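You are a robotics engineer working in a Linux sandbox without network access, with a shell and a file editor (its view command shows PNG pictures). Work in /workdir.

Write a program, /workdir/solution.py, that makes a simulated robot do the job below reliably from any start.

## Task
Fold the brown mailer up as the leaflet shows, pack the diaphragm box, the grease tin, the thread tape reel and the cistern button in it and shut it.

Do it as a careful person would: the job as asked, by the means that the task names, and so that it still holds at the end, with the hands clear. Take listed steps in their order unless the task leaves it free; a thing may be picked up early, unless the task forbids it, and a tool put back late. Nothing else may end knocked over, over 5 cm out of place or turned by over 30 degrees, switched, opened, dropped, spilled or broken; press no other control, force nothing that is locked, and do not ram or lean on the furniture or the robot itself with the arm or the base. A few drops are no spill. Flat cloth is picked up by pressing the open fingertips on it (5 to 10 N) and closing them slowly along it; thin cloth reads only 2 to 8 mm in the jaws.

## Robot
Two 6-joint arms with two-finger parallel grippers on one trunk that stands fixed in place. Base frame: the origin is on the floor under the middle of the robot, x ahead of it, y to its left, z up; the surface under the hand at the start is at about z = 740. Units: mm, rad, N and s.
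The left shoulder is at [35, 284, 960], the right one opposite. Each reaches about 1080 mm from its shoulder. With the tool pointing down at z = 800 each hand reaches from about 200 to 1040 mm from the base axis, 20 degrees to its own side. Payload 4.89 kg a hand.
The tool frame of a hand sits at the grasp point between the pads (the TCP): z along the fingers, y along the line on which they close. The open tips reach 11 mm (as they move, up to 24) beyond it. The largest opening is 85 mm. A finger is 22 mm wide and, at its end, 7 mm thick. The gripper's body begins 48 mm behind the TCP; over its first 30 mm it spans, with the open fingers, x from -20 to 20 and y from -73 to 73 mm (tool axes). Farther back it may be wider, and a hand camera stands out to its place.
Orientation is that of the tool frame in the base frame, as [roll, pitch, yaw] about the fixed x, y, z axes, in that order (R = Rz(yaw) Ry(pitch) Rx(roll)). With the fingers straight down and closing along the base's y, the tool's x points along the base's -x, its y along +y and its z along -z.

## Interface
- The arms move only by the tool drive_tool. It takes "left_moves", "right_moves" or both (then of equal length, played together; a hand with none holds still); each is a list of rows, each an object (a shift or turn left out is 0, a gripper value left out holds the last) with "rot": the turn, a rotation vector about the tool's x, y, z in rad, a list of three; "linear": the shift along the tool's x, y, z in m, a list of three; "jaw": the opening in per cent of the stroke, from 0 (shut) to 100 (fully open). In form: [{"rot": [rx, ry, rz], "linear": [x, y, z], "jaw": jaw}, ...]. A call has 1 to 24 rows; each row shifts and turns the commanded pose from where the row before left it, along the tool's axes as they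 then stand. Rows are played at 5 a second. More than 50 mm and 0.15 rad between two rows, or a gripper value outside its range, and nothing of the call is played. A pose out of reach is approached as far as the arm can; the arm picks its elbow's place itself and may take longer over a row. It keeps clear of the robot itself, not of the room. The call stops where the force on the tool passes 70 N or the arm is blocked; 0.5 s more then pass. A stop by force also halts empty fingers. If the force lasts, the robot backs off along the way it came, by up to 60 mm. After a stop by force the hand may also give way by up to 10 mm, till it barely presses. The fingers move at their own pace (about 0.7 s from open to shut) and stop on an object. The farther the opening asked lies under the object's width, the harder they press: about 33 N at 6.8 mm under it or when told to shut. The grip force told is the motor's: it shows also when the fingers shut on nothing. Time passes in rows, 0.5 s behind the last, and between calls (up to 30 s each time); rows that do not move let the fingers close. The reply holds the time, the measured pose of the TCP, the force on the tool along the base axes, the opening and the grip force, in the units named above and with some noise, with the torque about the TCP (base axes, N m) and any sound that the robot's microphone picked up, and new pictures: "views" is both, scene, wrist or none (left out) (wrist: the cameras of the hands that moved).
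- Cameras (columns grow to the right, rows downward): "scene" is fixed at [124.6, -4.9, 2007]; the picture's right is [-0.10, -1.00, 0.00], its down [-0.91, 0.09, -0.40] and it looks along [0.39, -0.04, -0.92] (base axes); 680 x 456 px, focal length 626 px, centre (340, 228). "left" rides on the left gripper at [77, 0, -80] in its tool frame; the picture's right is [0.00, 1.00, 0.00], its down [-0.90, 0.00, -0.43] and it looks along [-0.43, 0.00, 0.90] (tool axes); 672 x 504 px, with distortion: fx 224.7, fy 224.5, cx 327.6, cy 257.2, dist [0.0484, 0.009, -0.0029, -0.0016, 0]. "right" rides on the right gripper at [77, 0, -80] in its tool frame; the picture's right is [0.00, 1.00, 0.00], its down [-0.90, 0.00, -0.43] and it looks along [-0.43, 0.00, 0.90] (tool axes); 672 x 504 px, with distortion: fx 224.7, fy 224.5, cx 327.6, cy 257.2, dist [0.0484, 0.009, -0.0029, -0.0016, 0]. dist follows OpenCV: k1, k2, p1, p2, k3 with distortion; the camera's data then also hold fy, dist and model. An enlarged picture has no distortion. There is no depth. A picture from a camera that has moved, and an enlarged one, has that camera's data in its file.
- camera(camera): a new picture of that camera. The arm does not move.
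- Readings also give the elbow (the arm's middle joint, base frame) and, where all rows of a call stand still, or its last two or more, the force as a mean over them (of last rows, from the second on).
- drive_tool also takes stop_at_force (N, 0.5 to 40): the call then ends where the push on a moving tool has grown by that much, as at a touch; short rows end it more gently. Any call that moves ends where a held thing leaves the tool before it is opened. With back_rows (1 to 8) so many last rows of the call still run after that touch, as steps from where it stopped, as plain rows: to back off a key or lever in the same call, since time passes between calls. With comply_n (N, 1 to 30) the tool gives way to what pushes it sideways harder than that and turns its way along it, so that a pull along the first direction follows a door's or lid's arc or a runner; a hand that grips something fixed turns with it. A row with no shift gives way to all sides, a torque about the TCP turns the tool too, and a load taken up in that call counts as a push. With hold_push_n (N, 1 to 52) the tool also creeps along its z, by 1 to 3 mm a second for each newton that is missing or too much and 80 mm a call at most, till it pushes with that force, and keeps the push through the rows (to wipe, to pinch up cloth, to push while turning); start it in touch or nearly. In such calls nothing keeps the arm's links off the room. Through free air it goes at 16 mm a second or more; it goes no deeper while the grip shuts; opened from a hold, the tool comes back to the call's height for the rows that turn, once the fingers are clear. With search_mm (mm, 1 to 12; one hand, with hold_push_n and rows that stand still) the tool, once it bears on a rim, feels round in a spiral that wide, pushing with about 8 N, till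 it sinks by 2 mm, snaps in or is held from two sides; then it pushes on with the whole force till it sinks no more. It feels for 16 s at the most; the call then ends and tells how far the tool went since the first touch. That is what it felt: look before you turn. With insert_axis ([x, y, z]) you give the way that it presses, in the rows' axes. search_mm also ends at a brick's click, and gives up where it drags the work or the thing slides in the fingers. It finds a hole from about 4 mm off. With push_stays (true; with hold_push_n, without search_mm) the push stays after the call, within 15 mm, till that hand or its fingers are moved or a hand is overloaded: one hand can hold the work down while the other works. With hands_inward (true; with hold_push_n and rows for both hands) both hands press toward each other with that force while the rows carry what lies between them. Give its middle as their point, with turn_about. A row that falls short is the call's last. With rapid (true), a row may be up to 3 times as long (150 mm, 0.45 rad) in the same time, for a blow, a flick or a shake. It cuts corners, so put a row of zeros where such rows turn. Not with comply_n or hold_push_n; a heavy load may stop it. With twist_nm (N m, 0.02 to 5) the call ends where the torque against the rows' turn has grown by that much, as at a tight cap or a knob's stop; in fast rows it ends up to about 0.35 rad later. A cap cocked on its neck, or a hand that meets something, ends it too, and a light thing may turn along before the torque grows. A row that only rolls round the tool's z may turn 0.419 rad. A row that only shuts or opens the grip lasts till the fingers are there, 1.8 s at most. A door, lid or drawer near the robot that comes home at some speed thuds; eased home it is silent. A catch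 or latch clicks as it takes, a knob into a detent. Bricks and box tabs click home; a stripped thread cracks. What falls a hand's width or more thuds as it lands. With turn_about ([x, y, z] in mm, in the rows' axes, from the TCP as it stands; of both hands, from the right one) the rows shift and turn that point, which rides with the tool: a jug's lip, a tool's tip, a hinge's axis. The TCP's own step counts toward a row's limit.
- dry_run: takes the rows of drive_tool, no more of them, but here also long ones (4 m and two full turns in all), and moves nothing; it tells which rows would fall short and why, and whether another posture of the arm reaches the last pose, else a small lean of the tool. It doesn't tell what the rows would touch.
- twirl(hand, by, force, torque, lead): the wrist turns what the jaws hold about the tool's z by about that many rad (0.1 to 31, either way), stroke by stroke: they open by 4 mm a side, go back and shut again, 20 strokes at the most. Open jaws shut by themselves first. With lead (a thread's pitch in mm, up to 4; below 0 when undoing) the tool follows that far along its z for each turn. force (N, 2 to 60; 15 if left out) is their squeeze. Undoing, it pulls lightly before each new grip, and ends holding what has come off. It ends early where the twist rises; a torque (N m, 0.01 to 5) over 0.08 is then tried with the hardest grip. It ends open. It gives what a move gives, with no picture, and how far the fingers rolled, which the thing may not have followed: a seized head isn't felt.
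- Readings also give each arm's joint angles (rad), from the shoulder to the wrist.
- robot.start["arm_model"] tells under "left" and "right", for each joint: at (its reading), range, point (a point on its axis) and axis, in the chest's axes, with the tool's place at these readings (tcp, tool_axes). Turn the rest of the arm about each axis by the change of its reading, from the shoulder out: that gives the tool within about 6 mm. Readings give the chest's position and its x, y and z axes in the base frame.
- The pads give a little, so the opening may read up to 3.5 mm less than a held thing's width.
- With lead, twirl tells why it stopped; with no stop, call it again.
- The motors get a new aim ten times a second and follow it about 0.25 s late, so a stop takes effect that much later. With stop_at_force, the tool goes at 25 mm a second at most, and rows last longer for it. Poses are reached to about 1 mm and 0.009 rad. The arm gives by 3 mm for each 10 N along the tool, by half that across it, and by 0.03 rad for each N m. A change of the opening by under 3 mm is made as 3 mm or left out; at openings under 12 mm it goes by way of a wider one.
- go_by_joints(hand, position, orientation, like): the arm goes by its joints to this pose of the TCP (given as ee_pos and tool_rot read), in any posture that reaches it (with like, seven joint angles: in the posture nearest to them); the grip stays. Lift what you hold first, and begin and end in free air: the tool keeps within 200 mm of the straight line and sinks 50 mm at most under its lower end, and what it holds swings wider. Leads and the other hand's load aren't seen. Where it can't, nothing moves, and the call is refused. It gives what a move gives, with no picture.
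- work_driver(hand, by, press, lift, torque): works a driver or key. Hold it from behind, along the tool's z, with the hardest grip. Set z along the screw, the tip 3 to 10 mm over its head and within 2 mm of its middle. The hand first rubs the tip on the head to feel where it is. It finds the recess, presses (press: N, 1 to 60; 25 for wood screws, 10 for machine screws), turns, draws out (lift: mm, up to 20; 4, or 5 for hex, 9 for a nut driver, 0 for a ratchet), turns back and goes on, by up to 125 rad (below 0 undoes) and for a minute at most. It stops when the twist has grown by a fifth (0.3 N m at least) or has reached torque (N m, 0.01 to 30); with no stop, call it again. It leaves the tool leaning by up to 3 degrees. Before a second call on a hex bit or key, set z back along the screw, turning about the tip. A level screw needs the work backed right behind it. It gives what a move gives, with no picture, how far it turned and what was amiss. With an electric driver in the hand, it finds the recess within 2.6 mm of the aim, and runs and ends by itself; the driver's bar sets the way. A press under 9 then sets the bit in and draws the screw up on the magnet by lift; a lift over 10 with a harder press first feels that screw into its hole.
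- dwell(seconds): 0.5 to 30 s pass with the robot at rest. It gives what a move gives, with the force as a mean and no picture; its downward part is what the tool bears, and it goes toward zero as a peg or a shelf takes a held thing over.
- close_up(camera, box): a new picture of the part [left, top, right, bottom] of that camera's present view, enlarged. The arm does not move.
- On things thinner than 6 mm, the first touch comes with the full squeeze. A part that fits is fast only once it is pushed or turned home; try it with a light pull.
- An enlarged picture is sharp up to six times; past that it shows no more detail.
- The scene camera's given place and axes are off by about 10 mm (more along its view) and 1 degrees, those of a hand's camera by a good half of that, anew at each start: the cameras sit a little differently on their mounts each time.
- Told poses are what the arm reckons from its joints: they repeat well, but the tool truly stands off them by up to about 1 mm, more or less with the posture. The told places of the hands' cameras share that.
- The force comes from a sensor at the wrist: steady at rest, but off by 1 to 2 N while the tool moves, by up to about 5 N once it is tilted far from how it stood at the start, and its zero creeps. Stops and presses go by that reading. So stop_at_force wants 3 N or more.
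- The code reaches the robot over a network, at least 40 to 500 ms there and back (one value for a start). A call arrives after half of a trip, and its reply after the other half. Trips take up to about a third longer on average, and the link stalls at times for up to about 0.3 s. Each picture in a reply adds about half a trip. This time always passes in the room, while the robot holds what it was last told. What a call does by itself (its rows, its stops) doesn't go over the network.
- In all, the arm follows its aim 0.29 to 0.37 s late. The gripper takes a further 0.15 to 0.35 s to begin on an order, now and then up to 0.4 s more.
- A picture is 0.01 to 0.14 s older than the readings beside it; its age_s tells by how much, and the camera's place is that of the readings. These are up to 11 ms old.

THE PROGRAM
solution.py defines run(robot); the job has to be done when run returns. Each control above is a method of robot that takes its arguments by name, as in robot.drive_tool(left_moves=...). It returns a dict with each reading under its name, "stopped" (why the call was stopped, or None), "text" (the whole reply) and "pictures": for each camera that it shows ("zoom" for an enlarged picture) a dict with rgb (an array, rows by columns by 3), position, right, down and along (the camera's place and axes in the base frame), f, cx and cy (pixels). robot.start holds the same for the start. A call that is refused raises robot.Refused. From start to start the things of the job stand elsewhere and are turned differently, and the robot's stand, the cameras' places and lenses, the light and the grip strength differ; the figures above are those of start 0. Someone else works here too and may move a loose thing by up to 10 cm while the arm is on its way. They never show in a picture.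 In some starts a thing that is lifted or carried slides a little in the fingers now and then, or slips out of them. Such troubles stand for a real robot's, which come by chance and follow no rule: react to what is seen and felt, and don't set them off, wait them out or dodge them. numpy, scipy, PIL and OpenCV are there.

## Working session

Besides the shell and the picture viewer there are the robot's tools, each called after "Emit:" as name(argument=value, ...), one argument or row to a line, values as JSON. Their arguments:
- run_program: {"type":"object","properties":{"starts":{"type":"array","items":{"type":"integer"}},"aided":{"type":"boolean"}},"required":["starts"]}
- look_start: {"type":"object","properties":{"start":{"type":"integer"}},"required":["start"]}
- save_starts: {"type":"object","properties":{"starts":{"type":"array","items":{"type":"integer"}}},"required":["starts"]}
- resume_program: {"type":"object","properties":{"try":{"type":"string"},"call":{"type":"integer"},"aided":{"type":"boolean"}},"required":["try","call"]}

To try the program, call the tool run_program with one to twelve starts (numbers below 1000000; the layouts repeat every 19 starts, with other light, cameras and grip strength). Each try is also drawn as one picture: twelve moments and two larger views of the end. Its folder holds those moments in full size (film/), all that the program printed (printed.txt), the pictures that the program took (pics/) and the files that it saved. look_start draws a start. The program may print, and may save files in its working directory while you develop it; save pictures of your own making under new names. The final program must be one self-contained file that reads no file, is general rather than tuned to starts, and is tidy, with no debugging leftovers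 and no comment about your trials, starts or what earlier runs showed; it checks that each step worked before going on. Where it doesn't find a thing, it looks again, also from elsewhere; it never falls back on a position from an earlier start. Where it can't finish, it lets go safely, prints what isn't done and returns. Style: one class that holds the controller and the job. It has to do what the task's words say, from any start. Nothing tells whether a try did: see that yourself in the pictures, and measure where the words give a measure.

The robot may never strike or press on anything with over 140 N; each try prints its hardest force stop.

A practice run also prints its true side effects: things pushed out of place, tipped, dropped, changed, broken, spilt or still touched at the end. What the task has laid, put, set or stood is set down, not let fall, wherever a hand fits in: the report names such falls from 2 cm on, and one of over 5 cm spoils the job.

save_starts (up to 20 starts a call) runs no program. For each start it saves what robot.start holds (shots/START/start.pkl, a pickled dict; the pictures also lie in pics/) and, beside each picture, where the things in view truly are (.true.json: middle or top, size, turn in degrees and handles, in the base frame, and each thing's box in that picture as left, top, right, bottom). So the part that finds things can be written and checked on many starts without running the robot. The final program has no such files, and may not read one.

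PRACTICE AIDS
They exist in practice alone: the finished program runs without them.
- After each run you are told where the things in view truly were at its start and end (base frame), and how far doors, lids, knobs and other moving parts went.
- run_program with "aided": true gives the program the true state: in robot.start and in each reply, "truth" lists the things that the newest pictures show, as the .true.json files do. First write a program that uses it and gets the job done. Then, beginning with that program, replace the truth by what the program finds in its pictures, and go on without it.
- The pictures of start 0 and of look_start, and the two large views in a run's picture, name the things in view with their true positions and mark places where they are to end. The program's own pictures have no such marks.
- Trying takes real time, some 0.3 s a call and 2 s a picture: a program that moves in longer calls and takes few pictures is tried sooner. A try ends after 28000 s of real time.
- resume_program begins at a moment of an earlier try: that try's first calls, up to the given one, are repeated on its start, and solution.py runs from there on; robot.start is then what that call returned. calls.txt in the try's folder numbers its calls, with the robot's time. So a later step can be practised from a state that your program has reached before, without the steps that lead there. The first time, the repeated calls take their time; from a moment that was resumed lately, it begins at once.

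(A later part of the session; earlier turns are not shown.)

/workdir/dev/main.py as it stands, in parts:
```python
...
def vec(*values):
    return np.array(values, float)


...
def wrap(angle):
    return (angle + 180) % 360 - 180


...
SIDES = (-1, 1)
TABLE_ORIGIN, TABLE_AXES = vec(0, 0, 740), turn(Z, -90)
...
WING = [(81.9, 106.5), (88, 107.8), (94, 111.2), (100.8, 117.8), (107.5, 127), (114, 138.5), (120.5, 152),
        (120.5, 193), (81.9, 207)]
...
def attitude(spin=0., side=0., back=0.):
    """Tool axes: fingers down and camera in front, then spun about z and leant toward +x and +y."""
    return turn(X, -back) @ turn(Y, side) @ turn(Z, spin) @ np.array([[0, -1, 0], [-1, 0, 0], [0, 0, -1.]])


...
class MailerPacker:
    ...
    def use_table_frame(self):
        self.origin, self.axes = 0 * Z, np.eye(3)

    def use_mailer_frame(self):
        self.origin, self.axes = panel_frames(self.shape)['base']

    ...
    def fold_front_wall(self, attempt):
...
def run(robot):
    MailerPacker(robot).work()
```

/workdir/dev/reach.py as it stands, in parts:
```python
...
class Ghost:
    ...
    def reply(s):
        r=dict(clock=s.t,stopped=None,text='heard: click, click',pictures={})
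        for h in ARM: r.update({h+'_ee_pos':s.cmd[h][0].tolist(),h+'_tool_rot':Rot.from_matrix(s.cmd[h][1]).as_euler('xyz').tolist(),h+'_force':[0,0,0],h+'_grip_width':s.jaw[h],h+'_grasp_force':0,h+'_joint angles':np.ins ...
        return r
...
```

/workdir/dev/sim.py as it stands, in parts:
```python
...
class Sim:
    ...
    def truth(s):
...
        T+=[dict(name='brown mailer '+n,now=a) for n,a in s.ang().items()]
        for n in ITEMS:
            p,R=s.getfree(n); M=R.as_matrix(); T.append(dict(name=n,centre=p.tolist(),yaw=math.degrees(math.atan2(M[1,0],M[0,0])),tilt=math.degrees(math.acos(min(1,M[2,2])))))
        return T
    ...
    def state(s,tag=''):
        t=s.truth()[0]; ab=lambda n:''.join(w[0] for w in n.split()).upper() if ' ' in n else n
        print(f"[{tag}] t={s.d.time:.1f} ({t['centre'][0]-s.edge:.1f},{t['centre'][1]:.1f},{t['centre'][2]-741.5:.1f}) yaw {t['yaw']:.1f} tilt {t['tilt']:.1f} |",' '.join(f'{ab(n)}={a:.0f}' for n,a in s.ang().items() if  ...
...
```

```bash
cd /workdir; ls runs/041_start0 runs/041_start0/pics | head -120; cat dev/sheet.py
```

```text
runs/041_start0:
calls.txt
film
film.png
log.txt
observed.pkl
pics
printed.txt
solution.py

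runs/041_start0/pics:
000_left.json
000_left.png
000_right.json
000_right.png
000_scene.json
000_scene.png
002_left.json
002_left.png
002_right.json
002_right.png
005_left.json
005_left.png
005_right.json
005_right.png
007_left.json
007_left.png
007_right.json
007_right.png
010_left.json
010_left.png
010_right.json
010_right.png
013_left.json
013_left.png
028_left.json
028_left.png
031_left.json
031_left.png
046_left.json
046_left.png
049_left.json
049_left.png
049_right.json
049_right.png
052_left.json
052_left.png
052_right.json
052_right.png
059_left.json
059_left.png
059_right.json
059_right.png
062_left.json
062_left.png
062_right.json
062_right.png
070_left.json
070_left.png
070_right.json
070_right.png
095_right.json
095_right.png
102_left.json
102_left.png
102_right.json
102_right.png
116_right.json
116_right.png
123_left.json
123_left.png
123_right.json
123_right.png
133_left.json
133_left.png
133_right.json
133_right.png
146_right.json
146_right.png
152_left.json
152_left.png
152_right.json
152_right.png
173_left.json
173_left.png
173_right.json
173_right.png
194_left.json
194_left.png
194_right.json
194_right.png
204_left.json
204_left.png
204_right.json
204_right.png
216_right.json
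216_right.png
226_right.json
226_right.png
237_left.json
237_left.png
237_right.json
237_right.png
246_right.json
246_right.png
255_right.json
255_right.png
266_left.json
266_left.png
266_right.json
266_right.png
275_right.json
275_right.png
284_right.json
284_right.png
294_left.json
294_left.png
294_right.json
294_right.png
import sys,glob,cv2,numpy as np
d=glob.glob(f'/workdir/runs/{sys.argv[1]}*')[0]; pat=sys.argv[2]; sl=eval('slice('+sys.argv[3]+')') if len(sys.argv)>3 else slice(None); w=int(sys.argv[4]) if len(sys.argv)>4 else 450; cols=int(sys.argv[5]) if len(sys.argv)>5 else 3
fs=sorted(glob.glob(f'{d}/pics/*{pat}*.png') if pat!='film' else glob.glob(f'{d}/film/*.png'))[sl]; ims=[]
for f in fs:
    a=cv2.resize(cv2.imread(f),(w,int(w*.7)),interpolation=cv2.INTER_AREA); cv2.putText(a,f.split('/')[-1][:-4],(3,13),0,.45,(0,255,255)); ims.append(a)
while len(ims)%cols: ims.append(ims[0]*0)
cv2.imwrite('/tmp/a.png',np.vstack([np.hstack(ims[i:i+cols]) for i in range(0,len(ims),cols)]))
```

```bash
cd /workdir; python3 - <<'E'
import cv2,numpy as np
d='runs/041_start0/pics/'
ims=[cv2.imread(d+n+'.png') for n in ('116_right','146_right','216_right','226_right')]
cv2.imwrite('/tmp/a.png',np.vstack([np.hstack(ims[:2]),np.hstack(ims[2:])]))
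E
diff dev/main_039.py dev/main.py; cat dev/sim.py | head -150
```

```text
246a247,250
>     def wait(self, seconds):
>         self.now = self.robot.dwell(seconds=seconds)
>         self.clicks += self.now['text'].count('click')
> 
721c725,727
<         """Holds the blank between two diagonally opposite notches and takes it as far as the arms allow."""
---
>         """Holds the blank between two diagonally opposite notches and takes it as far as the arms allow.
> 
>         The hold is loose where the fingers turn it by the short ears instead of the long linings."""
729,730c735,738
<             part = [step for step in route if abs(slant + step[1] - yaw) <= max(71, abs(slant)) + .1]
<             cost = abs(part[-1][1]) + abs(slant) / 10
---
>             loose = x * y * yaw < 0
>             part = [(middle, angle) for middle, angle in route
>                     if abs(slant + angle - yaw) <= max(71, abs(slant)) + .1 and abs(angle) >= loose * min(28, abs(yaw) - .1)]
>             cost = abs(part[-1][1]) + loose
758c766
<                 if abs(wrap(self.shape['yaw'])) < 8 and abs(self.middle()[0] - WORK_X) < 15:
---
>                 if abs(wrap(self.shape['yaw'])) < 20 and abs(self.middle()[0] - WORK_X) < 20:
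787c795
<         reach = np.interp(angle, (70, 100, 120, 140), (112, 100, 95, 37)) if reach is None else reach
---
>         reach = np.interp(angle, (70, 100, 120, 140), (112, 100, 95, 42)) if reach is None else reach
790a799,802
>     def way_from_lid(self):
>         return [self.behind_lid(80, 70, 90), self.behind_lid(65, 110, 100),
>                 ((170, 130, 100), attitude(-90, 45, 15)), ((210, 110, 130), attitude(-45, 30), 0)]
> 
803c815
<         self.press('left', (-172, 0, CARD), 35)
---
>         self.press('left', (-172, 0, CARD), 44)
805,809c817,819
<         self.go('right', (self.behind_lid(155)[0] - (10 + 4 * attempt) * Z, None), speed=30)
<         self.robot.dwell(seconds=9)
<         self.go('right', *[self.behind_lid(a, 20, 37 if a > 105 else 60) for a in range(150, 89, -10)],
<                 self.behind_lid(80, 70, 90), self.behind_lid(65, 110, 100),
<                 ((170, 130, 100), attitude(-90, 45, 15)), ((210, 110, 130), attitude(-45, 30)), speed=130)
---
>         self.press('right', self.behind_lid(155)[0], 33 + 6 * attempt)
>         self.wait(9)
>         self.go('right', *[self.behind_lid(a, 20, 42 if a > 105 else 60) for a in range(150, 89, -10)], *self.way_from_lid(), speed=130)
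821c831
<         return against(hinge + np.interp(angle, (100, 160), (34, 38)) * along + (1.5 + gap) * out, out, R), R
---
>         return against(hinge + np.interp(angle, (100, 160), (34, 42)) * along + (1.5 + gap) * out, out, R), R
829c839
<         self.press('left', (-32, 11, CARD), 36)
---
>         self.press('left', (-32, 11, CARD), 40)
832,833c842,843
<         self.go('right', (self.before_front_wall(155)[0] - (10 + 4 * attempt) * Z, None), speed=30)
<         self.robot.dwell(seconds=9)
---
>         self.press('right', self.before_front_wall(155)[0], 30 + 6 * attempt)
>         self.wait(9)
850c860
<         """Sweeps the front ear and then the back ear of one side far in, so that they spring back about square."""
---
>         """Sweeps the front ear and then the back ear of one side right over, so that they spring back square."""
854,865c864,878
<         front, back = ([self.outside_ear(side, end, angle, 26)]
<                        + [self.outside_ear(side, end, a) for a in (*np.arange(160, angle - 1, -16)[::-1], 130, 110, 90)]
<                        for end, angle in zip(SIDES, np.clip([self.shape[ear] for ear in ears], -75, 0)))
<         self.move(**{other: [((-side * 60, -10, 110), post, 0), ((-side * 25, 6, 20), post)],
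<                      work: [(front[0][0] + (side * 40, -10, 100), front[0][1], 0)]})
<         self.press(other, (-side * 25, 6, CARD), 28)
<         self.go(work, front[0])
<         self.go(work, *front[1:], speed=60)
<         start, R = back[0]
<         self.go(work, *[((x, y, 22), R) for x, y in ((side * 135, -10), (side * 172, 30), (side * 172, 120), (start[0], 120))],
<                 back[0], speed=130)
<         self.go(work, *back[1:], speed=60)
---
>         for end, ear in zip(SIDES, ears):
>             angle = np.clip(self.shape[ear], -75, 0)
>             start, R = self.outside_ear(side, end, angle, 26)
>             if end < 0:
>                 self.move(**{other: [((-side * 60, -10, 110), post, 0), ((-side * 25, 6, 20), post)],
>                              work: [(start + (side * 40, -10, 100), R, 0)]})
>                 self.press(other, (-side * 25, 6, CARD), 28)
>             else:
>                 way = (side * 135, -10), (side * 172, 30), (side * 172, 120), (start[0], 120)
>                 self.go(work, *[((x, y, 22), R) for x, y in way], speed=130)
>             self.go(work, (start, R))
>             self.go(work, *[self.outside_ear(side, end, a) for a in np.linspace(angle, 178, 15)], speed=60)
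>             self.wait(2.5)
>             self.go(work, *[self.outside_ear(side, end, a) for a in (155, 130, 110, 90)], speed=60)
>             self.shape[ear] = 88.
868d880
<         self.shape.update(dict.fromkeys(ears, 80.))
892,899c904,911
<     def roll_side(self, side):
<         """Lifts a side at its overhanging corner, rolls it over the ears and presses its tabs home."""
<         (work, other), clicks = HANDS[::-side], self.clicks
<         post, up, thumb = attitude(-side * 45, -side * 16, -9), attitude(back=-10), attitude(side * 90, 0, -10)
<         self.move(**{other: [((-side * 60, -10, 120), post, 0), ((-side * 32, 4, 20), post)],
<                      work: [self.fork(side, 220, -46, 120, 40, 0), self.fork(side, 220, -48, 25, 58, 0)]})
<         self.press(other, (-side * 38, 4, CARD), 33)
<         self.go(work, self.fork(side, 210, -48, -20, 58, 0), self.fork(side, 175, -48, -20, 58, 0), speed=100)
---
>     def lift_side(self, side):
>         """Stands a side up: a flat one from under its overhanging corner, one that has sprung back by its wall."""
>         hand = HANDS[side > 0]
>         if self.shape[hand + ' wall'] > 25:
>             path = (170, 110, 45), (140, 78, 50), (95, 78, 50), (70, 72, 42)
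>             return self.go(hand, *[self.fork(side, x, 0, z, lean) for x, z, lean in path], speed=80)
>         self.go(hand, self.fork(side, 220, -46, 120, 40, 0), self.fork(side, 220, -48, 25, 58, 0))
>         self.go(hand, self.fork(side, 210, -48, -20, 58, 0), self.fork(side, 175, -48, -20, 58, 0), speed=100)
905,915c917,949
<         self.go(work, *path, speed=80)
<         roll = ((84, 82, 58), (70, 78, 50), (61, 68, 40), (57, 56, 32), (56, 44, 20), (56, 32, 8), (57, 14, 0), (72, 13, -5))
<         self.go(work, *[self.fork(side, x, 0, z, lean) for x, z, lean in roll], speed=50)
<         for attempt in range(3):
<             self.go(work, ((side * 91, 0, 12), up, 22), speed=30)
<             self.grip(work, 0)
<             self.grip(work, 26)
<             self.go(work, ((side * 89, -12, 72), up), ((side * 89, -22, 76), attitude(side * 45, 0, -12), 0), ((side * 88, -12, 72), thumb))
<             self.go(work, (against((side * 87, -7, 55), Z, thumb), thumb), speed=60)
<             self.press(work, (side * 87, -7, 51), 31 + 8 * attempt)
<             if self.clicks > clicks:
---
>         self.go(hand, *path, speed=80)
>         self.go(hand, *[self.fork(side, x, 0, z, lean) for x, z, lean in ((84, 82, 58), (70, 78, 50), (61, 68, 40))], speed=50)
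> 
>     def seat_lining(self, side):
>         """Turns the lining down over the ears, pinches it till its tabs are over their slots and lets it sink in."""
>         hand, up = HANDS[side > 0], attitude(back=-10)
>         path = (57, 56, 32), (56, 44, 20), (56, 32, 8), (57, 14, 0), (72, 13, -5)
>         self.go(hand, *[self.fork(side, x, 0, z, lean) for x, z, lean in path], speed=50)
>         self.go(hand, ((side * 91, 0, 14), up, 22), speed=30)
>         self.grip(hand, 0)
>         self.grip(hand, 20)
>         self.go(hand, ((side * 97, 0, 14), up), speed=15)
>         self.go(hand, ((side * 92, 0, 8), up), speed=7)
>         self.grip(hand, 28)
>         self.go(hand, ((side * 90, 0, 20), up), ((side * 89, -12, 72), up))
> 
>     def roll_side(self, side):
>         """Rolls a side over the ears and presses on its top till both tabs have clicked home."""
>         (work, other), clicks = HANDS[::-side], self.clicks
>         post, thumb = attitude(-side * 45, -side * 16, -9), attitude(side * 90, 0, -10)
>         self.move(**{other: [((-side * 60, -10, 120), post, 0), ((-side * 32, 4, 20), post)]})
>         self.press(other, (-side * 38, 4, CARD), 33)
>         if work == 'right':
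>             self.go(work, *self.way_from_lid()[::-1], self.behind_lid(96, 50, 90), *self.way_from_lid(), speed=130)
>         self.lift_side(side)
>         self.shape.update({work + ' wall': 50., work + ' top': 40., work + ' lining': 60.})
>         self.seat_lining(side)
>         self.go(work, ((side * 89, -22, 76), attitude(side * 45, 0, -12), 0), ((side * 88, -12, 72), thumb))
>         for y, force in ((-7, 32), (-24, 42), (8, 42)):
>             self.go(work, ((side * 88, y, 60), thumb), speed=60)
>             self.press(work, (side * 87, y, 51), force)
>             self.go(work, ((side * 88, y, 62), thumb), speed=60)
>             if self.clicks != clicks + 1:
917,920c951
<             self.go(work, ((side * 88, -12, 76), thumb), ((side * 80, -12, 76), up, 50), ((side * 80, 0, 13), up))
<         else:
<             raise RuntimeError('the tabs did not click')
<         self.go(work, ((side * 88, -9, 60), thumb), ((side * 150, -35, 120), attitude(side * 45, side * 15, -10)))
---
>         self.go(work, ((side * 100, -15, 85), thumb), ((side * 150, -35, 120), attitude(side * 45, side * 15, -10)))
922c953,954
<         self.shape.update({work + ' wall': 90., work + ' top': 90., work + ' lining': 90., 'front': 90., 'back': 90.})
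---
>         if self.clicks > clicks:
>             self.shape.update({work + ' wall': 90., work + ' top': 90., work + ' lining': 90., 'front': 90., 'back': 90.})
1024c1056
<         self.robot.dwell(seconds=6)
---
>         self.wait(6)
1064c1096
<         self.robot.dwell(seconds=8)
---
>         self.wait(8)
"""Local stand-in for the robot: MuJoCo mailer with plastic creases + two floating grippers."""
import numpy as np, mujoco, math, cv2, pickle
from scipy.spatial.transform import Rotation as Rot
from scipy.spatial import ConvexHull
class Refused(Exception): pass
EAR=[(89.8,59.6),(138,59.6),(141.8,63.5),(141.8,86),(117,100.5),(89.8,102.5)]
WING=[(81.9,106.5),(88,107.8),(94,111.2),(100.8,117.8),(107.5,127),(114,138.5),(120.5,152),(120.5,193),(81.9,207)]
FL=[(77,214),(77,233.5),(75.5,242),(71.2,248.5),(64,253.8),(55.8,255.4)]
def rect(x0,x1,y0,y1): return [(x0,y0),(x1,y0),(x1,y1),(x0,y1)]
def panels():
    P={'base':(None,None,None,rect(-93.3,93.3,-56.5,56.5),0)}
    P['front wall']=('base',(0,-56.5),(-1,0),rect(-89.8,89.8,-104.4,-56.5),180)
    P['back wall']=('base',(0,56.5),(1,0),rect(-89.8,89.8,56.5,104.4),180)
    P['lid']=('back wall',(0,104.4),(1,0),rect(-81.9,81.9,104.4,214),164)
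    P['tuck flap']=('lid',(0,214),(1,0),FL+[(-x,y) for x,y in FL[::-1]],156)
    for n,s in(('right',1),('left',-1)):
        m=lambda L,t=1:[(s*x,t*y) for x,y in L]
        P[n+' front ear']=('front wall',(s*89.8,0),(0,-s),m(EAR,-1),43)
        P[n+' back ear']=('back wall',(s*89.8,0),(0,-s),m(EAR),43)
        P[n+' lid wing']=('lid',(s*81.9,0),(0,-s),m(WING),70)
        P[n+' outer wall']=('base',(s*93.3,0),(0,-s),m(rect(93.3,141.3,-58,58)),113)
        P[n+' wall top']=(n+' outer wall',(s*141.3,0),(0,-s),m(rect(141.3,148.1,-53.7,53.7)),107)
        P[n+' inner wall']=(n+' wall top',(s*148.1,0),(0,-s),m([(148.1,-53.5),(193,-51),(193,51),(148.1,53.5)]),107)
    return P
PAN=panels()
ITEMS={'diaphragm box':(56,44,19,.012),'grease tin':(45,45,19,.02),'thread tape reel':(52,52,17,.01),'cistern button':(50,50,19,.015)}
def f(*v): return ' '.join(f'{x:.6g}' for u in v for x in np.ravel(u))
def bar(a,b,wx,t,extra=''):
    a=np.array(a,float);b=np.array(b,float);d=b-a;L=np.linalg.norm(d);c=(a+b)/2
    return f'<geom class="g" type="box" pos="{f(0,c/1e3)}" size="{f(wx/2e3,t/2e3,L/2e3+.002)}" euler="{-math.atan2(d[0],d[1])} 0 0" {extra}/>'
def xml(edge,mu_t,mu_p,mu_c):
    asset='';
    def body(n):
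        nonlocal asset
        par,piv,ax,poly,L=PAN[n]; k=n.replace(' ','_')
        V=[(x/1e3,y/1e3,z/1e3) for x,y in poly for z in(-1.5,1.5)]
        if len(poly)==4 and 'inner' not in n:
            V=np.array(V);g=f'<geom name="{k}" class="c" type="box" pos="{f(V.mean(0))}" size="{f(np.ptp(V,axis=0)/2)}"/>'
        else:
            asset+=f'<mesh name="{k}" vertex="{f(V)}"/>'; g=f'<geom name="{k}" class="c" type="mesh" mesh="{k}"/>'
        j='<freejoint name="base"/>' if par is None else f'<joint name="{k}" pos="{f(piv[0]/1e3,piv[1]/1e3,0)}" axis="{f(ax,0)}" range="-1.5 3.0" limited="true" armature="2e-5" damping="{L*2e-5}" frictionloss=".001" solreffriction=".004 1" solimpfriction=".999 .9999 .001" solreflimit=".004 1"/>'
        return f'<body name="{k}">{j}{g}'+''.join(body(c) for c in PAN if PAN[c][0]==n)+'</body>'
    mail=body('base'); hands='';eq='';act=''
    for h in('left','right'):
        fing=''
        for s,e in(('a',0),('b',math.pi)):
            n=h+s
            fing+=f'''<body euler="0 0 {e}" gravcomp="1"><body pos="0 .0306 -.0835" gravcomp="1"><joint name="{n}1" axis="1 0 0" armature=".005" damping=".1" range="0 .82" limited="true" solreflimit=".005 1" solimplimit=".95 .99 .001"/>{bar((0,0),(31.5,-4.1),18,11,f'name="{n}drv"')}
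<body name="{n}coup" pos="0 .0315 -.0041" gravcomp="1"><joint name="{n}3" axis="1 0 0" armature=".001" range="-1.57 0" limited="true" solreflimit=".005 1" solimplimit=".95 .99 .001"/>{bar((0,0),(6.1,47.6),18,11,f'name="{n}coup"')}</body></body>
<body pos="0 .0132 -.0775" gravcomp="1"><joint name="{n}4" axis="1 0 0" armature=".001" stiffness=".2" springref="2.62" damping=".00125" range="-.297 .82" limited="true"/>{bar((0,0),(37,44),39,10,f'name="{n}link"')}
<body name="{n}fol" pos="0 .037 .044" gravcomp="1"><joint name="{n}2" axis="1 0 0" armature=".001" range="-.873 .873" limited="true" solreflimit=".005 1" solimplimit=".95 .99 .001"/>
<geom name="{n}pad" class="g" type="box" pos="0 -.00375 .02575" size=".011 .00375 .01875" rgba=".2 .2 .25 1" conaffinity="{8 if s=='a' else 0}" contype="{2 if s=='a' else 10}"/>{bar((0,0),(18,-6.5),27,11,f'name="{n}fol"')}{bar((3,3),(3,31),16,6,f'name="{n}fol2"')}</body></body></body>'''
            eq+=f'<connect anchor="0 .018 -.0065" body1="{n}fol" body2="{n}coup" solimp=".95 .99 .001" solref=".005 1"/>'
        eq+=f'<joint joint1="{h}b1" joint2="{h}a1" solref=".004 1" solimp=".99 .999 .001"/>'
        act+=f'<position name="{h}" joint="{h}a1" kp="120" forcerange="-4.4 4.4"/>'
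        hands+=f'''<body name="{h}" gravcomp="1"><freejoint name="{h}"/><inertial pos="0 0 0" mass="1.5" diaginertia=".01 .01 .01"/>
<geom name="{h}palm" class="g" type="box" pos="0 0 -.078" size=".03 .0375 .015"/><geom name="{h}body" class="g" type="cylinder" pos="0 0 -.2" size=".04 .11"/>
<geom name="{h}cam" class="g" type="box" pos=".068 0 -.095" size=".026 .023 .014"/><geom name="{h}box" class="g" type="box" pos="-.05 0 -.133" size=".012 .017 .018"/>{fing}</body>'''
    items=''
    for n,(a,b,c,m) in ITEMS.items():
        g=f'type="box" size="{f(a/2e3,b/2e3,c/2e3)}"' if a!=b else f'type="cylinder" size="{f(a/2e3,c/2e3)}"'
        items+=f'<body name="{n}"><freejoint name="{n}"/><geom name="{n}" {g} mass="{m}" rgba=".3 .5 .9 1" friction=".4" contype="1" conaffinity="7"/></body>'
    return f'''<mujoco><compiler angle="radian"/><option timestep=".001" integrator="implicitfast" cone="elliptic" impratio="5"><flag multiccd="enable"/></option>
<default><geom solref=".004 1" solimp=".95 .99 .001"/><default class="c"><geom density="137" friction="{mu_c}" rgba=".75 .55 .3 1" contype="1" conaffinity="7"/></default>
<default class="g"><geom mass=".01" friction="{mu_p}" priority="2" rgba=".4 .4 .4 1" contype="2" conaffinity="0"/></default></default>
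<asset>{asset}</asset><worldbody><geom name="table" type="box" pos="{edge/1e3+.35} 0 .72" size=".35 .8 .02" friction="{mu_t}" priority="1" rgba=".6 .62 .65 1" conaffinity="7"/>{mail}{hands}{items}</worldbody>
<equality>{eq}</equality><actuator>{act}</actuator></mujoco>'''
def short(n):
    import re
    if '_' in n: return ''.join(w[0] for w in n.split('_')).upper()
    return re.sub('^(l|r)(?:eft|ight)(?:[ab](?=pad|fol|link|coup|drv))?',lambda m:m.group(1).upper()+'.',n)
def q_of(w): return math.atan2(37,44)-math.asin((w/2-5.7)/57.49)
def w_of(q): return 2*(57.49*math.sin(math.atan2(37,44)-q)+5.7)
class Sim:
    Refused=Refused
    def __init__(s,edge=420,pose=None,rest={},items=None,mu_t=.4,mu_p=.5,mu_c=.7,stiff=1.,setk=.55):
        s.m=mujoco.MjModel.from_xml_string(xml(edge,mu_t,mu_p,mu_c)); s.d=mujoco.MjData(s.m); s.edge=edge; s.stiff=stiff; s.setk=setk
        m,d=s.m,s.d; pose=pose or (edge+56.5,0,-90)
        s.setfree('base',(pose[0],pose[1],741.5),Rot.from_euler('z',pose[2],degrees=True))
        s.names=[n for n in PAN if n!='base']; s.J=np.array([m.joint(n.replace(' ','_')).id for n in s.names]); s.qa=m.jnt_qposadr[s.J]
        s.Lc=np.array([PAN[n][4] for n in s.names])/1e3; s.mx=np.zeros(len(s.J)); s.latched={}; s.cr=s.mx*0
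        for n,a in rest.items(): i=s.names.index(n); s.mx[i]=(a+8)/.53; d.qpos[s.qa[i]]=math.radians(a)
        for i,(n,v) in enumerate(ITEMS.items()):
            p=(items or {}).get(n,(edge+100+100*(i%2),450*(1 if i<2 else -1),0)); s.setfree(n,(p[0],p[1],(p[3] if len(p)>3 else 740)+v[2]/2),Rot.from_euler('z',p[2],degrees=True))
        s.cmd={};s.aim={};s.jaw={};s.jaim={}
        for h,y in(('left',200),('right',-200)):
            R=Rot.from_euler('xyz',[math.pi,0,math.pi]); p=np.array([550.,y,1040]); s.setfree(h,p,R); s.cmd[h]=(p,R); s.aim[h]=(p,R); s.jaw[h]=85;s.jaim[h]=85
        s.curl=0; s.hist=[]; s.frames=[]; s.rec=None; s.F={h:np.zeros(3) for h in s.cmd}; s.maxF=0; s.touch={}; s.calls=0; s.log=[]; s.sound=None
        s.crease(); mujoco.mj_forward(m,d); s.run(.3); s.start=s.reply(None,True)
    def setfree(s,n,p,R):
        a=s.m.joint(n).qposadr[0]; s.d.qpos[a:a+3]=np.array(p)/1e3; s.d.qpos[a+3:a+7]=R.as_quat(scalar_first=True)
    def getfree(s,n):
        a=s.m.joint(n).qposadr[0]; return s.d.qpos[a:a+3]*1e3,Rot.from_quat(s.d.qpos[a+3:a+7],scalar_first=True)
    def ang(s): return dict(zip(s.names,np.degrees(s.d.qpos[s.qa])))
    def crease(s,dt=.01):
        th=np.degrees(s.d.qpos[s.qa]); s.mx=np.maximum(s.mx,th); mx=np.maximum(s.mx,8); quick=np.maximum(0,.53*mx-4-4*np.minimum(1,mx/100))*(s.mx>8)
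        s.cr=np.maximum(s.cr,quick); s.cr+=dt/4*np.maximum(0,.59*th-2-s.cr)*(s.mx>10); rest=s.cr.copy()
        s.mn=np.minimum(getattr(s,'mn',th*0),th); rv=np.maximum(0,-s.mn-8)*.58; rest-=rv*np.maximum(0,1-s.mx/60)
        M=s.stiff*s.Lc*(.7+.3*np.minimum(1,(np.maximum(mx,-s.mn)-8)/12)); k=M/np.radians(np.maximum(mx-quick,-s.mn-rv)); s.m.dof_frictionloss[s.m.jnt_dofadr[s.J]]=.04*M
        for n in('left','right'):
            i=[s.names.index(n+x) for x in(' outer wall',' wall top',' inner wall')]
            if n not in s.latched and abs(th[i[0]]-90)<5 and th[i].sum()>265 and th[i[1]]>70: s.latched[n]=1; s.sound='click'
            if n in s.latched: rest[i]=90;k[i]=3
        s.m.jnt_stiffness[s.J]=k; s.m.qpos_spring[s.qa]=np.radians(rest)
    def run(s,T):
        m,d=s.m,s.d
        for _ in range(int(round(T/.01))):
            s.hist.append((dict(s.cmd),dict(s.jaw))); s.hist=s.hist[-40:]; c=s.hist[max(0,len(s.hist)-20)][0]; jw=s.hist[0][1]; st=[]
            for h in s.cmd:
                p,R=s.aim[h]; v=(c[h][0]-p)*.11; w=(R.inv()*c[h][1]).as_rotvec()*.11; s.aim[h]=(p+v,R*Rot.from_rotvec(w))
                s.jaim[h]+=np.clip(jw[h]-s.jaim[h],-1.2,1.2); d.ctrl[m.actuator(h).id]=q_of(s.jaim[h] if s.jaim[h]>.1 else -5)
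                j=m.joint(h); st.append((j.qposadr[0],j.dofadr[0],p/1e3,v/10,R.as_quat(scalar_first=True),w*100,h))
            e=np.zeros(3)
            for k in range(5):
                for a,b,p,v,q,w,h in st:
                    mujoco.mju_subQuat(e,q,d.qpos[a+3:a+7])
                    d.qfrc_applied[b:b+3]=2200*(p+v*.002*k-d.qpos[a:a+3])+105*(v-d.qvel[b:b+3]); d.qfrc_applied[b+3:b+6]=33*(e+w*.002*k)+1.*(w-d.qvel[b+3:b+6])
                mujoco.mj_step(m,d,2)
            s.crease(); mujoco.mj_rnePostConstraint(m,d)
            for h in s.cmd:
                b=m.body(h).id; s.F[h]=.7*s.F[h]+.3*d.cfrc_ext[m.body_rootid==b,3:].sum(0); s.maxF=max(s.maxF,np.linalg.norm(s.F[h]))
            s.n=getattr(s,'n',0)+1
            if s.n%5==0:
                s.curl=max(s.curl,*[-math.degrees(d.qpos[m.joint(h+x+'3').qposadr[0]]) for h in s.cmd for x in 'ab'])
                for i in range(d.ncon):
                    g=d.contact[i].geom; a,b=m.geom(g[0]).name,m.geom(g[1]).name
                    if 'pad' in a and 'pad' in b: continue
                    if m.geom_contype[g[1]]&2: a,b=b,a
                    elif not m.geom_contype[g[0]]&2: continue
                    F=np.zeros(6); mujoco.mj_contactForce(m,d,i,F); k=short(a)+'>'+short(b); s.touch[k]=max(s.touch.get(k,0),F[0])
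            if s.n%20==0: s.hands_gap(); s.near()
            if s.rec and s.n%s.rec==0: s.frames.append((d.time,d.qpos.copy()))
    def hands_gap(s):
        m,d=s.m,s.d
        if not hasattr(s,'hg'): s.hg=[[g for g in range(m.ngeom) if m.body_rootid[m.geom_bodyid[g]]==m.body(h).id] for h in s.cmd]; s.gap=(99,'')
        A,B=s.hg; D=np.linalg.norm(d.geom_xpos[A][:,None]-d.geom_xpos[B][None],axis=2)-m.geom_rbound[A][:,None]-m.geom_rbound[B][None]
        for i,k in zip(*np.nonzero(D<.03)):
            v=mujoco.mj_geomDistance(m,d,A[i],B[k],.03,None)*1e3
            if v<min(29.9,s.gap[0]): s.gap=(v,m.geom(A[i]).name+'/'+m.geom(B[k]).name)
    def near(s):
        m,d=s.m,s.d
        if not hasattr(s,'ng'): s.ng=[g for h in s.hg for g in h if 'pad' not in m.geom(g).name and 'fol2' not in m.geom(g).name],[g for g in range(m.ngeom) if m.geom_contype[g]==1]; s.nr={}
        A,B=s.ng; D=np.linalg.norm(d.geom_xpos[A][:,None]-d.geom_xpos[B][None],axis=2)-m.geom_rbound[A][:,None]-m.geom_rbound[B][None]
        for i,k in zip(*np.nonzero(D<.005)):
            v=mujoco.mj_geomDistance(m,d,A[i],B[k],.006,None)*1e3
            if v<5 and v!=0:
                key=short(m.geom(A[i]).name)+'~'+short(m.geom(B[k]).name); s.nr[key]=min(s.nr.get(key,9),v)
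    def truth(s):
        p,R=s.getfree('base'); M=R.as_matrix()
        T=[dict(name='brown mailer',centre=p.tolist(),yaw=math.degrees(math.atan2(M[1,0],M[0,0])),tilt=math.degrees(math.acos(min(1,M[2,2]))))]
```

View /tmp/a.png

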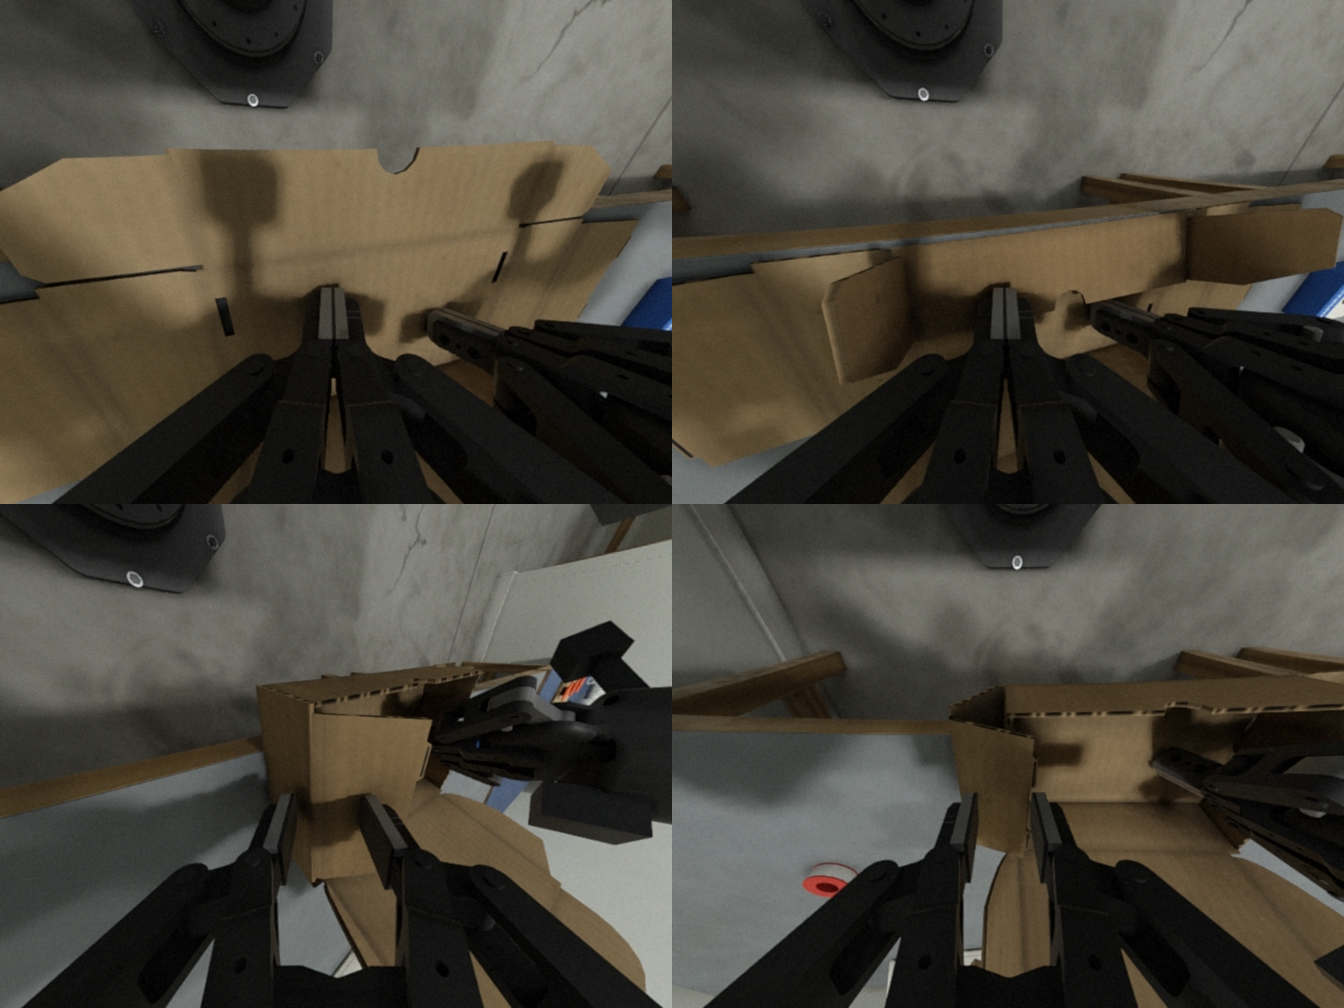

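```bash
cd /workdir
awk '$2>296 && $2<330' runs/041_start4/calls.txt | cut -c1-330; ls runs/041_start4/film; awk '$2>162 && $2<194' runs/041_start0/calls.txt | cut -c1-330; grep "fold_front\|observe" runs/039_start*/log.txt | grep -A1 fold_front | cut -c1-200
```

```text
130 296.1 s drive_tool
131 297.9 s drive_tool
132 301.4 s drive_tool
133 303.1 s drive_tool
134 304.3 s drive_tool
135 306.6 s drive_tool
136 310.6 s drive_tool
137 311.9 s drive_tool
138 313.2 s drive_tool
139 314.2 s drive_tool
140 324.0 s dwell
141 324.3 s camera
142 327.5 s drive_tool
00_0s.png
01_37s.png
02_65s.png
03_106s.png
04_133s.png
05_185s.png
06_231s.png
07_327s.png
08_407s.png
09_562s.png
10_657s.png
11_745s.png
79 162.2 s drive_tool
80 163.7 s drive_tool
81 167.1 s drive_tool
82 168.7 s drive_tool
83 170.0 s drive_tool
84 172.1 s drive_tool
85 176.1 s drive_tool
86 177.3 s drive_tool
87 178.4 s drive_tool
88 180.3 s drive_tool
89 189.9 s dwell
90 190.0 s camera
91 193.0 s drive_tool
runs/039_start0/log.txt:178 fold_front_wall 0
runs/039_start0/log.txt:214   observe L17 q=0.99 (-53,59.6,2.3) err 0.5,1.1,0.3 front=95 back=93 LFE=-38 LBE=-28/-27 RFE=-39 RBE=-29/-27 RWn=13/14
--
runs/039_start11/log.txt:148 fold_front_wall 0
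runs/039_start11/log.txt:182   observe L13 q=0.98 (-59,55.2,1.4) err 0.1,-0.8,-0.6 front=93 back=89 LFE=-35 LBE=-19/-18 RFE=-34 RBE=-17/-18 RWn=15/15
--
runs/039_start16/log.txt:211 fold_front_wall 0
runs/039_start16/log.txt:246   observe L21 q=1.00 (-49,57.9,0.7) err -1.1,0.4,-0.3 front=94 back=91 LFE=-37 LBE=-20/-21 RFE=-36 RBE=-21/-21 RWn=12/13
--
runs/039_start18/log.txt:153 fold_front_wall 0
runs/039_start18/log.txt:188   observe L15 q=0.99 (-52,57.8,1.8) err -1.1,0.8,-0.2 front=94 back=89 LFE=-37 LBE=-15/-14 RFE=-36 RBE=-13/-14 RWn=13/14
--
runs/039_start3/log.txt:200 fold_front_wall 0
runs/039_start3/log.txt:236   observe L19 q=1.00 (-53,60.6,2.1) err -0.6,0.6,0.1 front=94 back=91 LFE=-38 LBE=-21/-21 RFE=-37 RBE=-21/-21 RWn=13/14
--
runs/039_start8/log.txt:186 fold_front_wall 0
runs/039_start8/log.txt:223   observe L18 q=0.99 (-55,56.4,3.0) err 0.3,0.4,-0.0 front=91 back=90 LFE=-24 LBE=-23/-23 RFE=-23 RBE=-22/-23 RWn=14/14
```

```bash
cd /workdir/dev; cat > loc.py <<'E'
"""Runs main's methods on the local stand-in, with perfect sight."""
from sim import Sim
from main import *
NAMES = {'front wall': 'front', 'back wall': 'back', 'tuck flap': 'flap'}
def short(n): return NAMES.get(n, n.replace('lid wing', 'wing').replace('outer wall', 'wall').replace('wall top', 'top').replace('inner wall', 'lining'))
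class S(Sim):
    def reply(s,stopped,truth=True):
        r=super().reply(stopped,truth); r['text']='click, click' if r['sound'] else ''; return r
class L(MailerPacker):
    verbose=True
    def see(s):
        s.shape={}
        for t in s.robot.truth():
            n=t['name']
            if n=='brown mailer': p=TABLE_AXES.T@(t['centre']-TABLE_ORIGIN); s.shape.update(x=p[0],y=p[1],yaw=wrap(t['yaw']+90),base=0.)
            elif 'now' in t: s.shape[short(n[13:])]=t['now']
        s.use_mailer_frame()
    def observe(s,*r):
        s.see(); c=vec(s.shape['x'],s.shape['y'],0); s.use_table_frame()
        s.move(*[[(c+(k*185,-15,170),attitude(0,k*22),0)] for k in SIDES]); s.see()
    def move(s,*a,**k):
        r=super().move(*a,**k)
        if s.verbose:
            import sys; f=sys._getframe(1)
            while f.f_code.co_name in('go','move'): f=f.f_back
            s.robot.state(f'{f.f_code.co_name}:{f.f_lineno}')
        return r
def setup(inset=56.5,cls=L,edge=420,**rest):
    full={n:rest[short(n).replace(' ','_')] for n in __import__('sim').PAN if short(n).replace(' ','_') in rest}
    r=S(edge=edge,pose=(edge+inset,50,-90),rest={k:v for k,v in full.items() if v>0})
    for n,a in full.items():
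        if a<0:
            i=r.names.index(n); r.mn[i]=a/.58-8; r.d.qpos[r.qa[i]]=math.radians(a)
    r.run(.3); r.rec=20
    j=cls(r); j.edge=edge; j.verbose=False; j.observe(); j.verbose=True; r.state('start'); return j
E
cat > /tmp/l1.py <<'E'
from loc import *
j=setup(back=100,right_wing=14,left_back_ear=-43,right_back_ear=-43)
j.fold_front_wall(0)
E
PYTHONPATH=. timeout 500 python3 /tmp/l1.py
```

```text
Traceback (most recent call last):
  File "/tmp/l1.py", line 1, in <module>
    from loc import *
  File "/workdir/dev/loc.py", line 2, in <module>
    from sim import Sim
  File "/workdir/dev/sim.py", line 2, in <module>
    import numpy as np, mujoco, math, cv2, pickle
ModuleNotFoundError: No module named 'cv2'
```

```bash
cd /workdir/dev; echo $PYTHONPATH; PYTHONPATH=$PYTHONPATH:. timeout 500 python3 /tmp/l1.py
```

```text
[start] t=2.2 (56.5,50.0,-0.0) yaw -90.0 tilt 0.0 | BW=100 RBE=-42 RLW=16 LBE=-42 | F 0,0,0 -0,0,0 |   
[fold_front_wall:837] t=5.2 (59.7,48.7,7.1) yaw -90.1 tilt 7.1 | BW=88 lid=7 TF=83 RBE=-40 RLW=16 LBE=-38 | F -1,1,5 -0,0,0 | L.box>TF:28  
      near L.box~TF:-1
[press:255] t=6.6 (59.9,48.2,-0.1) yaw -90.1 tilt 0.0 | BW=82 lid=7 TF=113 RBE=-40 RLW=16 LBE=-38 | F -1,2,19 -0,-0,0 | L.box>TF:7 L.pad>base:13  
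      near L.box~TF:-0
[press:255] t=7.6 (60.0,48.1,-0.1) yaw -90.2 tilt 0.0 | BW=82 lid=6 TF=113 RBE=-40 RLW=16 LBE=-38 | F -1,2,42 -0,-0,0 | L.pad>base:37 L.box>TF:6  
      near L.box~TF:-0
[fold_front_wall:840] t=9.6 (60.1,47.9,-0.1) yaw -90.3 tilt 0.0 | BW=82 lid=4 TF=111 RBE=-40 RLW=16 LBE=-37 | F -1,1,42 -0,-0,-0 | L.pad>base:38 L.box>TF:5  
      near L.box~TF:-0
[fold_front_wall:841] t=13.4 (62.0,47.6,-0.2) yaw -90.0 tilt 0.0 | FW=141 BW=81 lid=3 TF=109 RFE=-5 RBE=-37 RLW=16 LFE=-5 LBE=-36 | F 0,1,42 -7,-0,5 | L.pad>base:39 L.box>TF:4 R.pad>FW:8  GAP 19 leftbcoup/rightacoup
      near L.box~TF:-0 L.link~FW:4
[press:255] t=14.4 (62.5,47.5,-0.2) yaw -89.9 tilt 0.0 | FW=148 BW=81 lid=3 TF=109 RFE=-12 RBE=-37 RLW=16 LFE=-12 LBE=-36 | F 0,1,42 -6,-0,12 | L.pad>base:39 R.pad>FW:14 L.box>TF:4  GAP 0 leftbcoup/rightacoup
      near L.box~TF:-0
[press:255] t=15.4 (62.9,47.4,-0.2) yaw -89.9 tilt 0.0 | FW=162 BW=81 lid=3 TF=108 RFE=-78 RBE=-36 RLW=16 LFE=-78 LBE=-36 | F -0,1,42 -0,-0,10 | L.pad>base:39 R.pad>FW:17 L.box>TF:3  GAP 0 leftbcoup/rightacoup
      near L.box~TF:-0
[press:255] t=16.2 (63.0,47.4,-0.2) yaw -89.9 tilt 0.0 | FW=167 BW=81 lid=3 TF=107 RFE=-86 RBE=-36 RLW=16 LFE=-86 LBE=-36 | F -0,1,42 -1,-0,13 | L.pad>base:39 R.pad>FW:13 L.box>TF:3 R.coup>RFE:1  GAP 12 leftbcoup/rightacoup
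      near L.box~TF:-0 R.box~TF:3 R.coup~RFE:-0
[fold_front_wall:844] t=20.0 (63.4,47.1,-0.2) yaw -89.9 tilt 0.0 | FW=100 BW=82 lid=6 TF=63 RFE=-47 RBE=-43 RLW=16 LFE=-47 LBE=-41 | F -0,1,42 0,-0,-0 | L.pad>base:42 R.pad>FW:13 R.coup>RFE:2 L.box>TF:3  GAP 0 leftbcoup/rightadrv
      near L.box~TF:-0 R.box~TF:3 R.coup~RFE:-0 L.link~FW:2
[fold_front_wall:845] t=21.2 (63.4,47.1,-0.2) yaw -90.0 tilt 0.0 | FW=100 BW=82 lid=6 TF=63 RFE=-47 RBE=-43 RLW=16 LFE=-47 LBE=-41 | F -0,0,42 -0,0,0 | L.pad>base:42 L.box>TF:0  
      near L.box~TF:-0
[unpin:788] t=22.6 (83.2,53.1,-0.0) yaw -100.2 tilt 0.0 | FW=99 BW=98 lid=7 TF=60 RFE=-47 RBE=-43 RLW=16 LFE=-46 LBE=-42 | F -0,0,-0 0,0,0 | L.pad>base:42 L.box>TF:0  
      near L.box~TF:-0 L.palm~TF:2 L.body~TF:0
```

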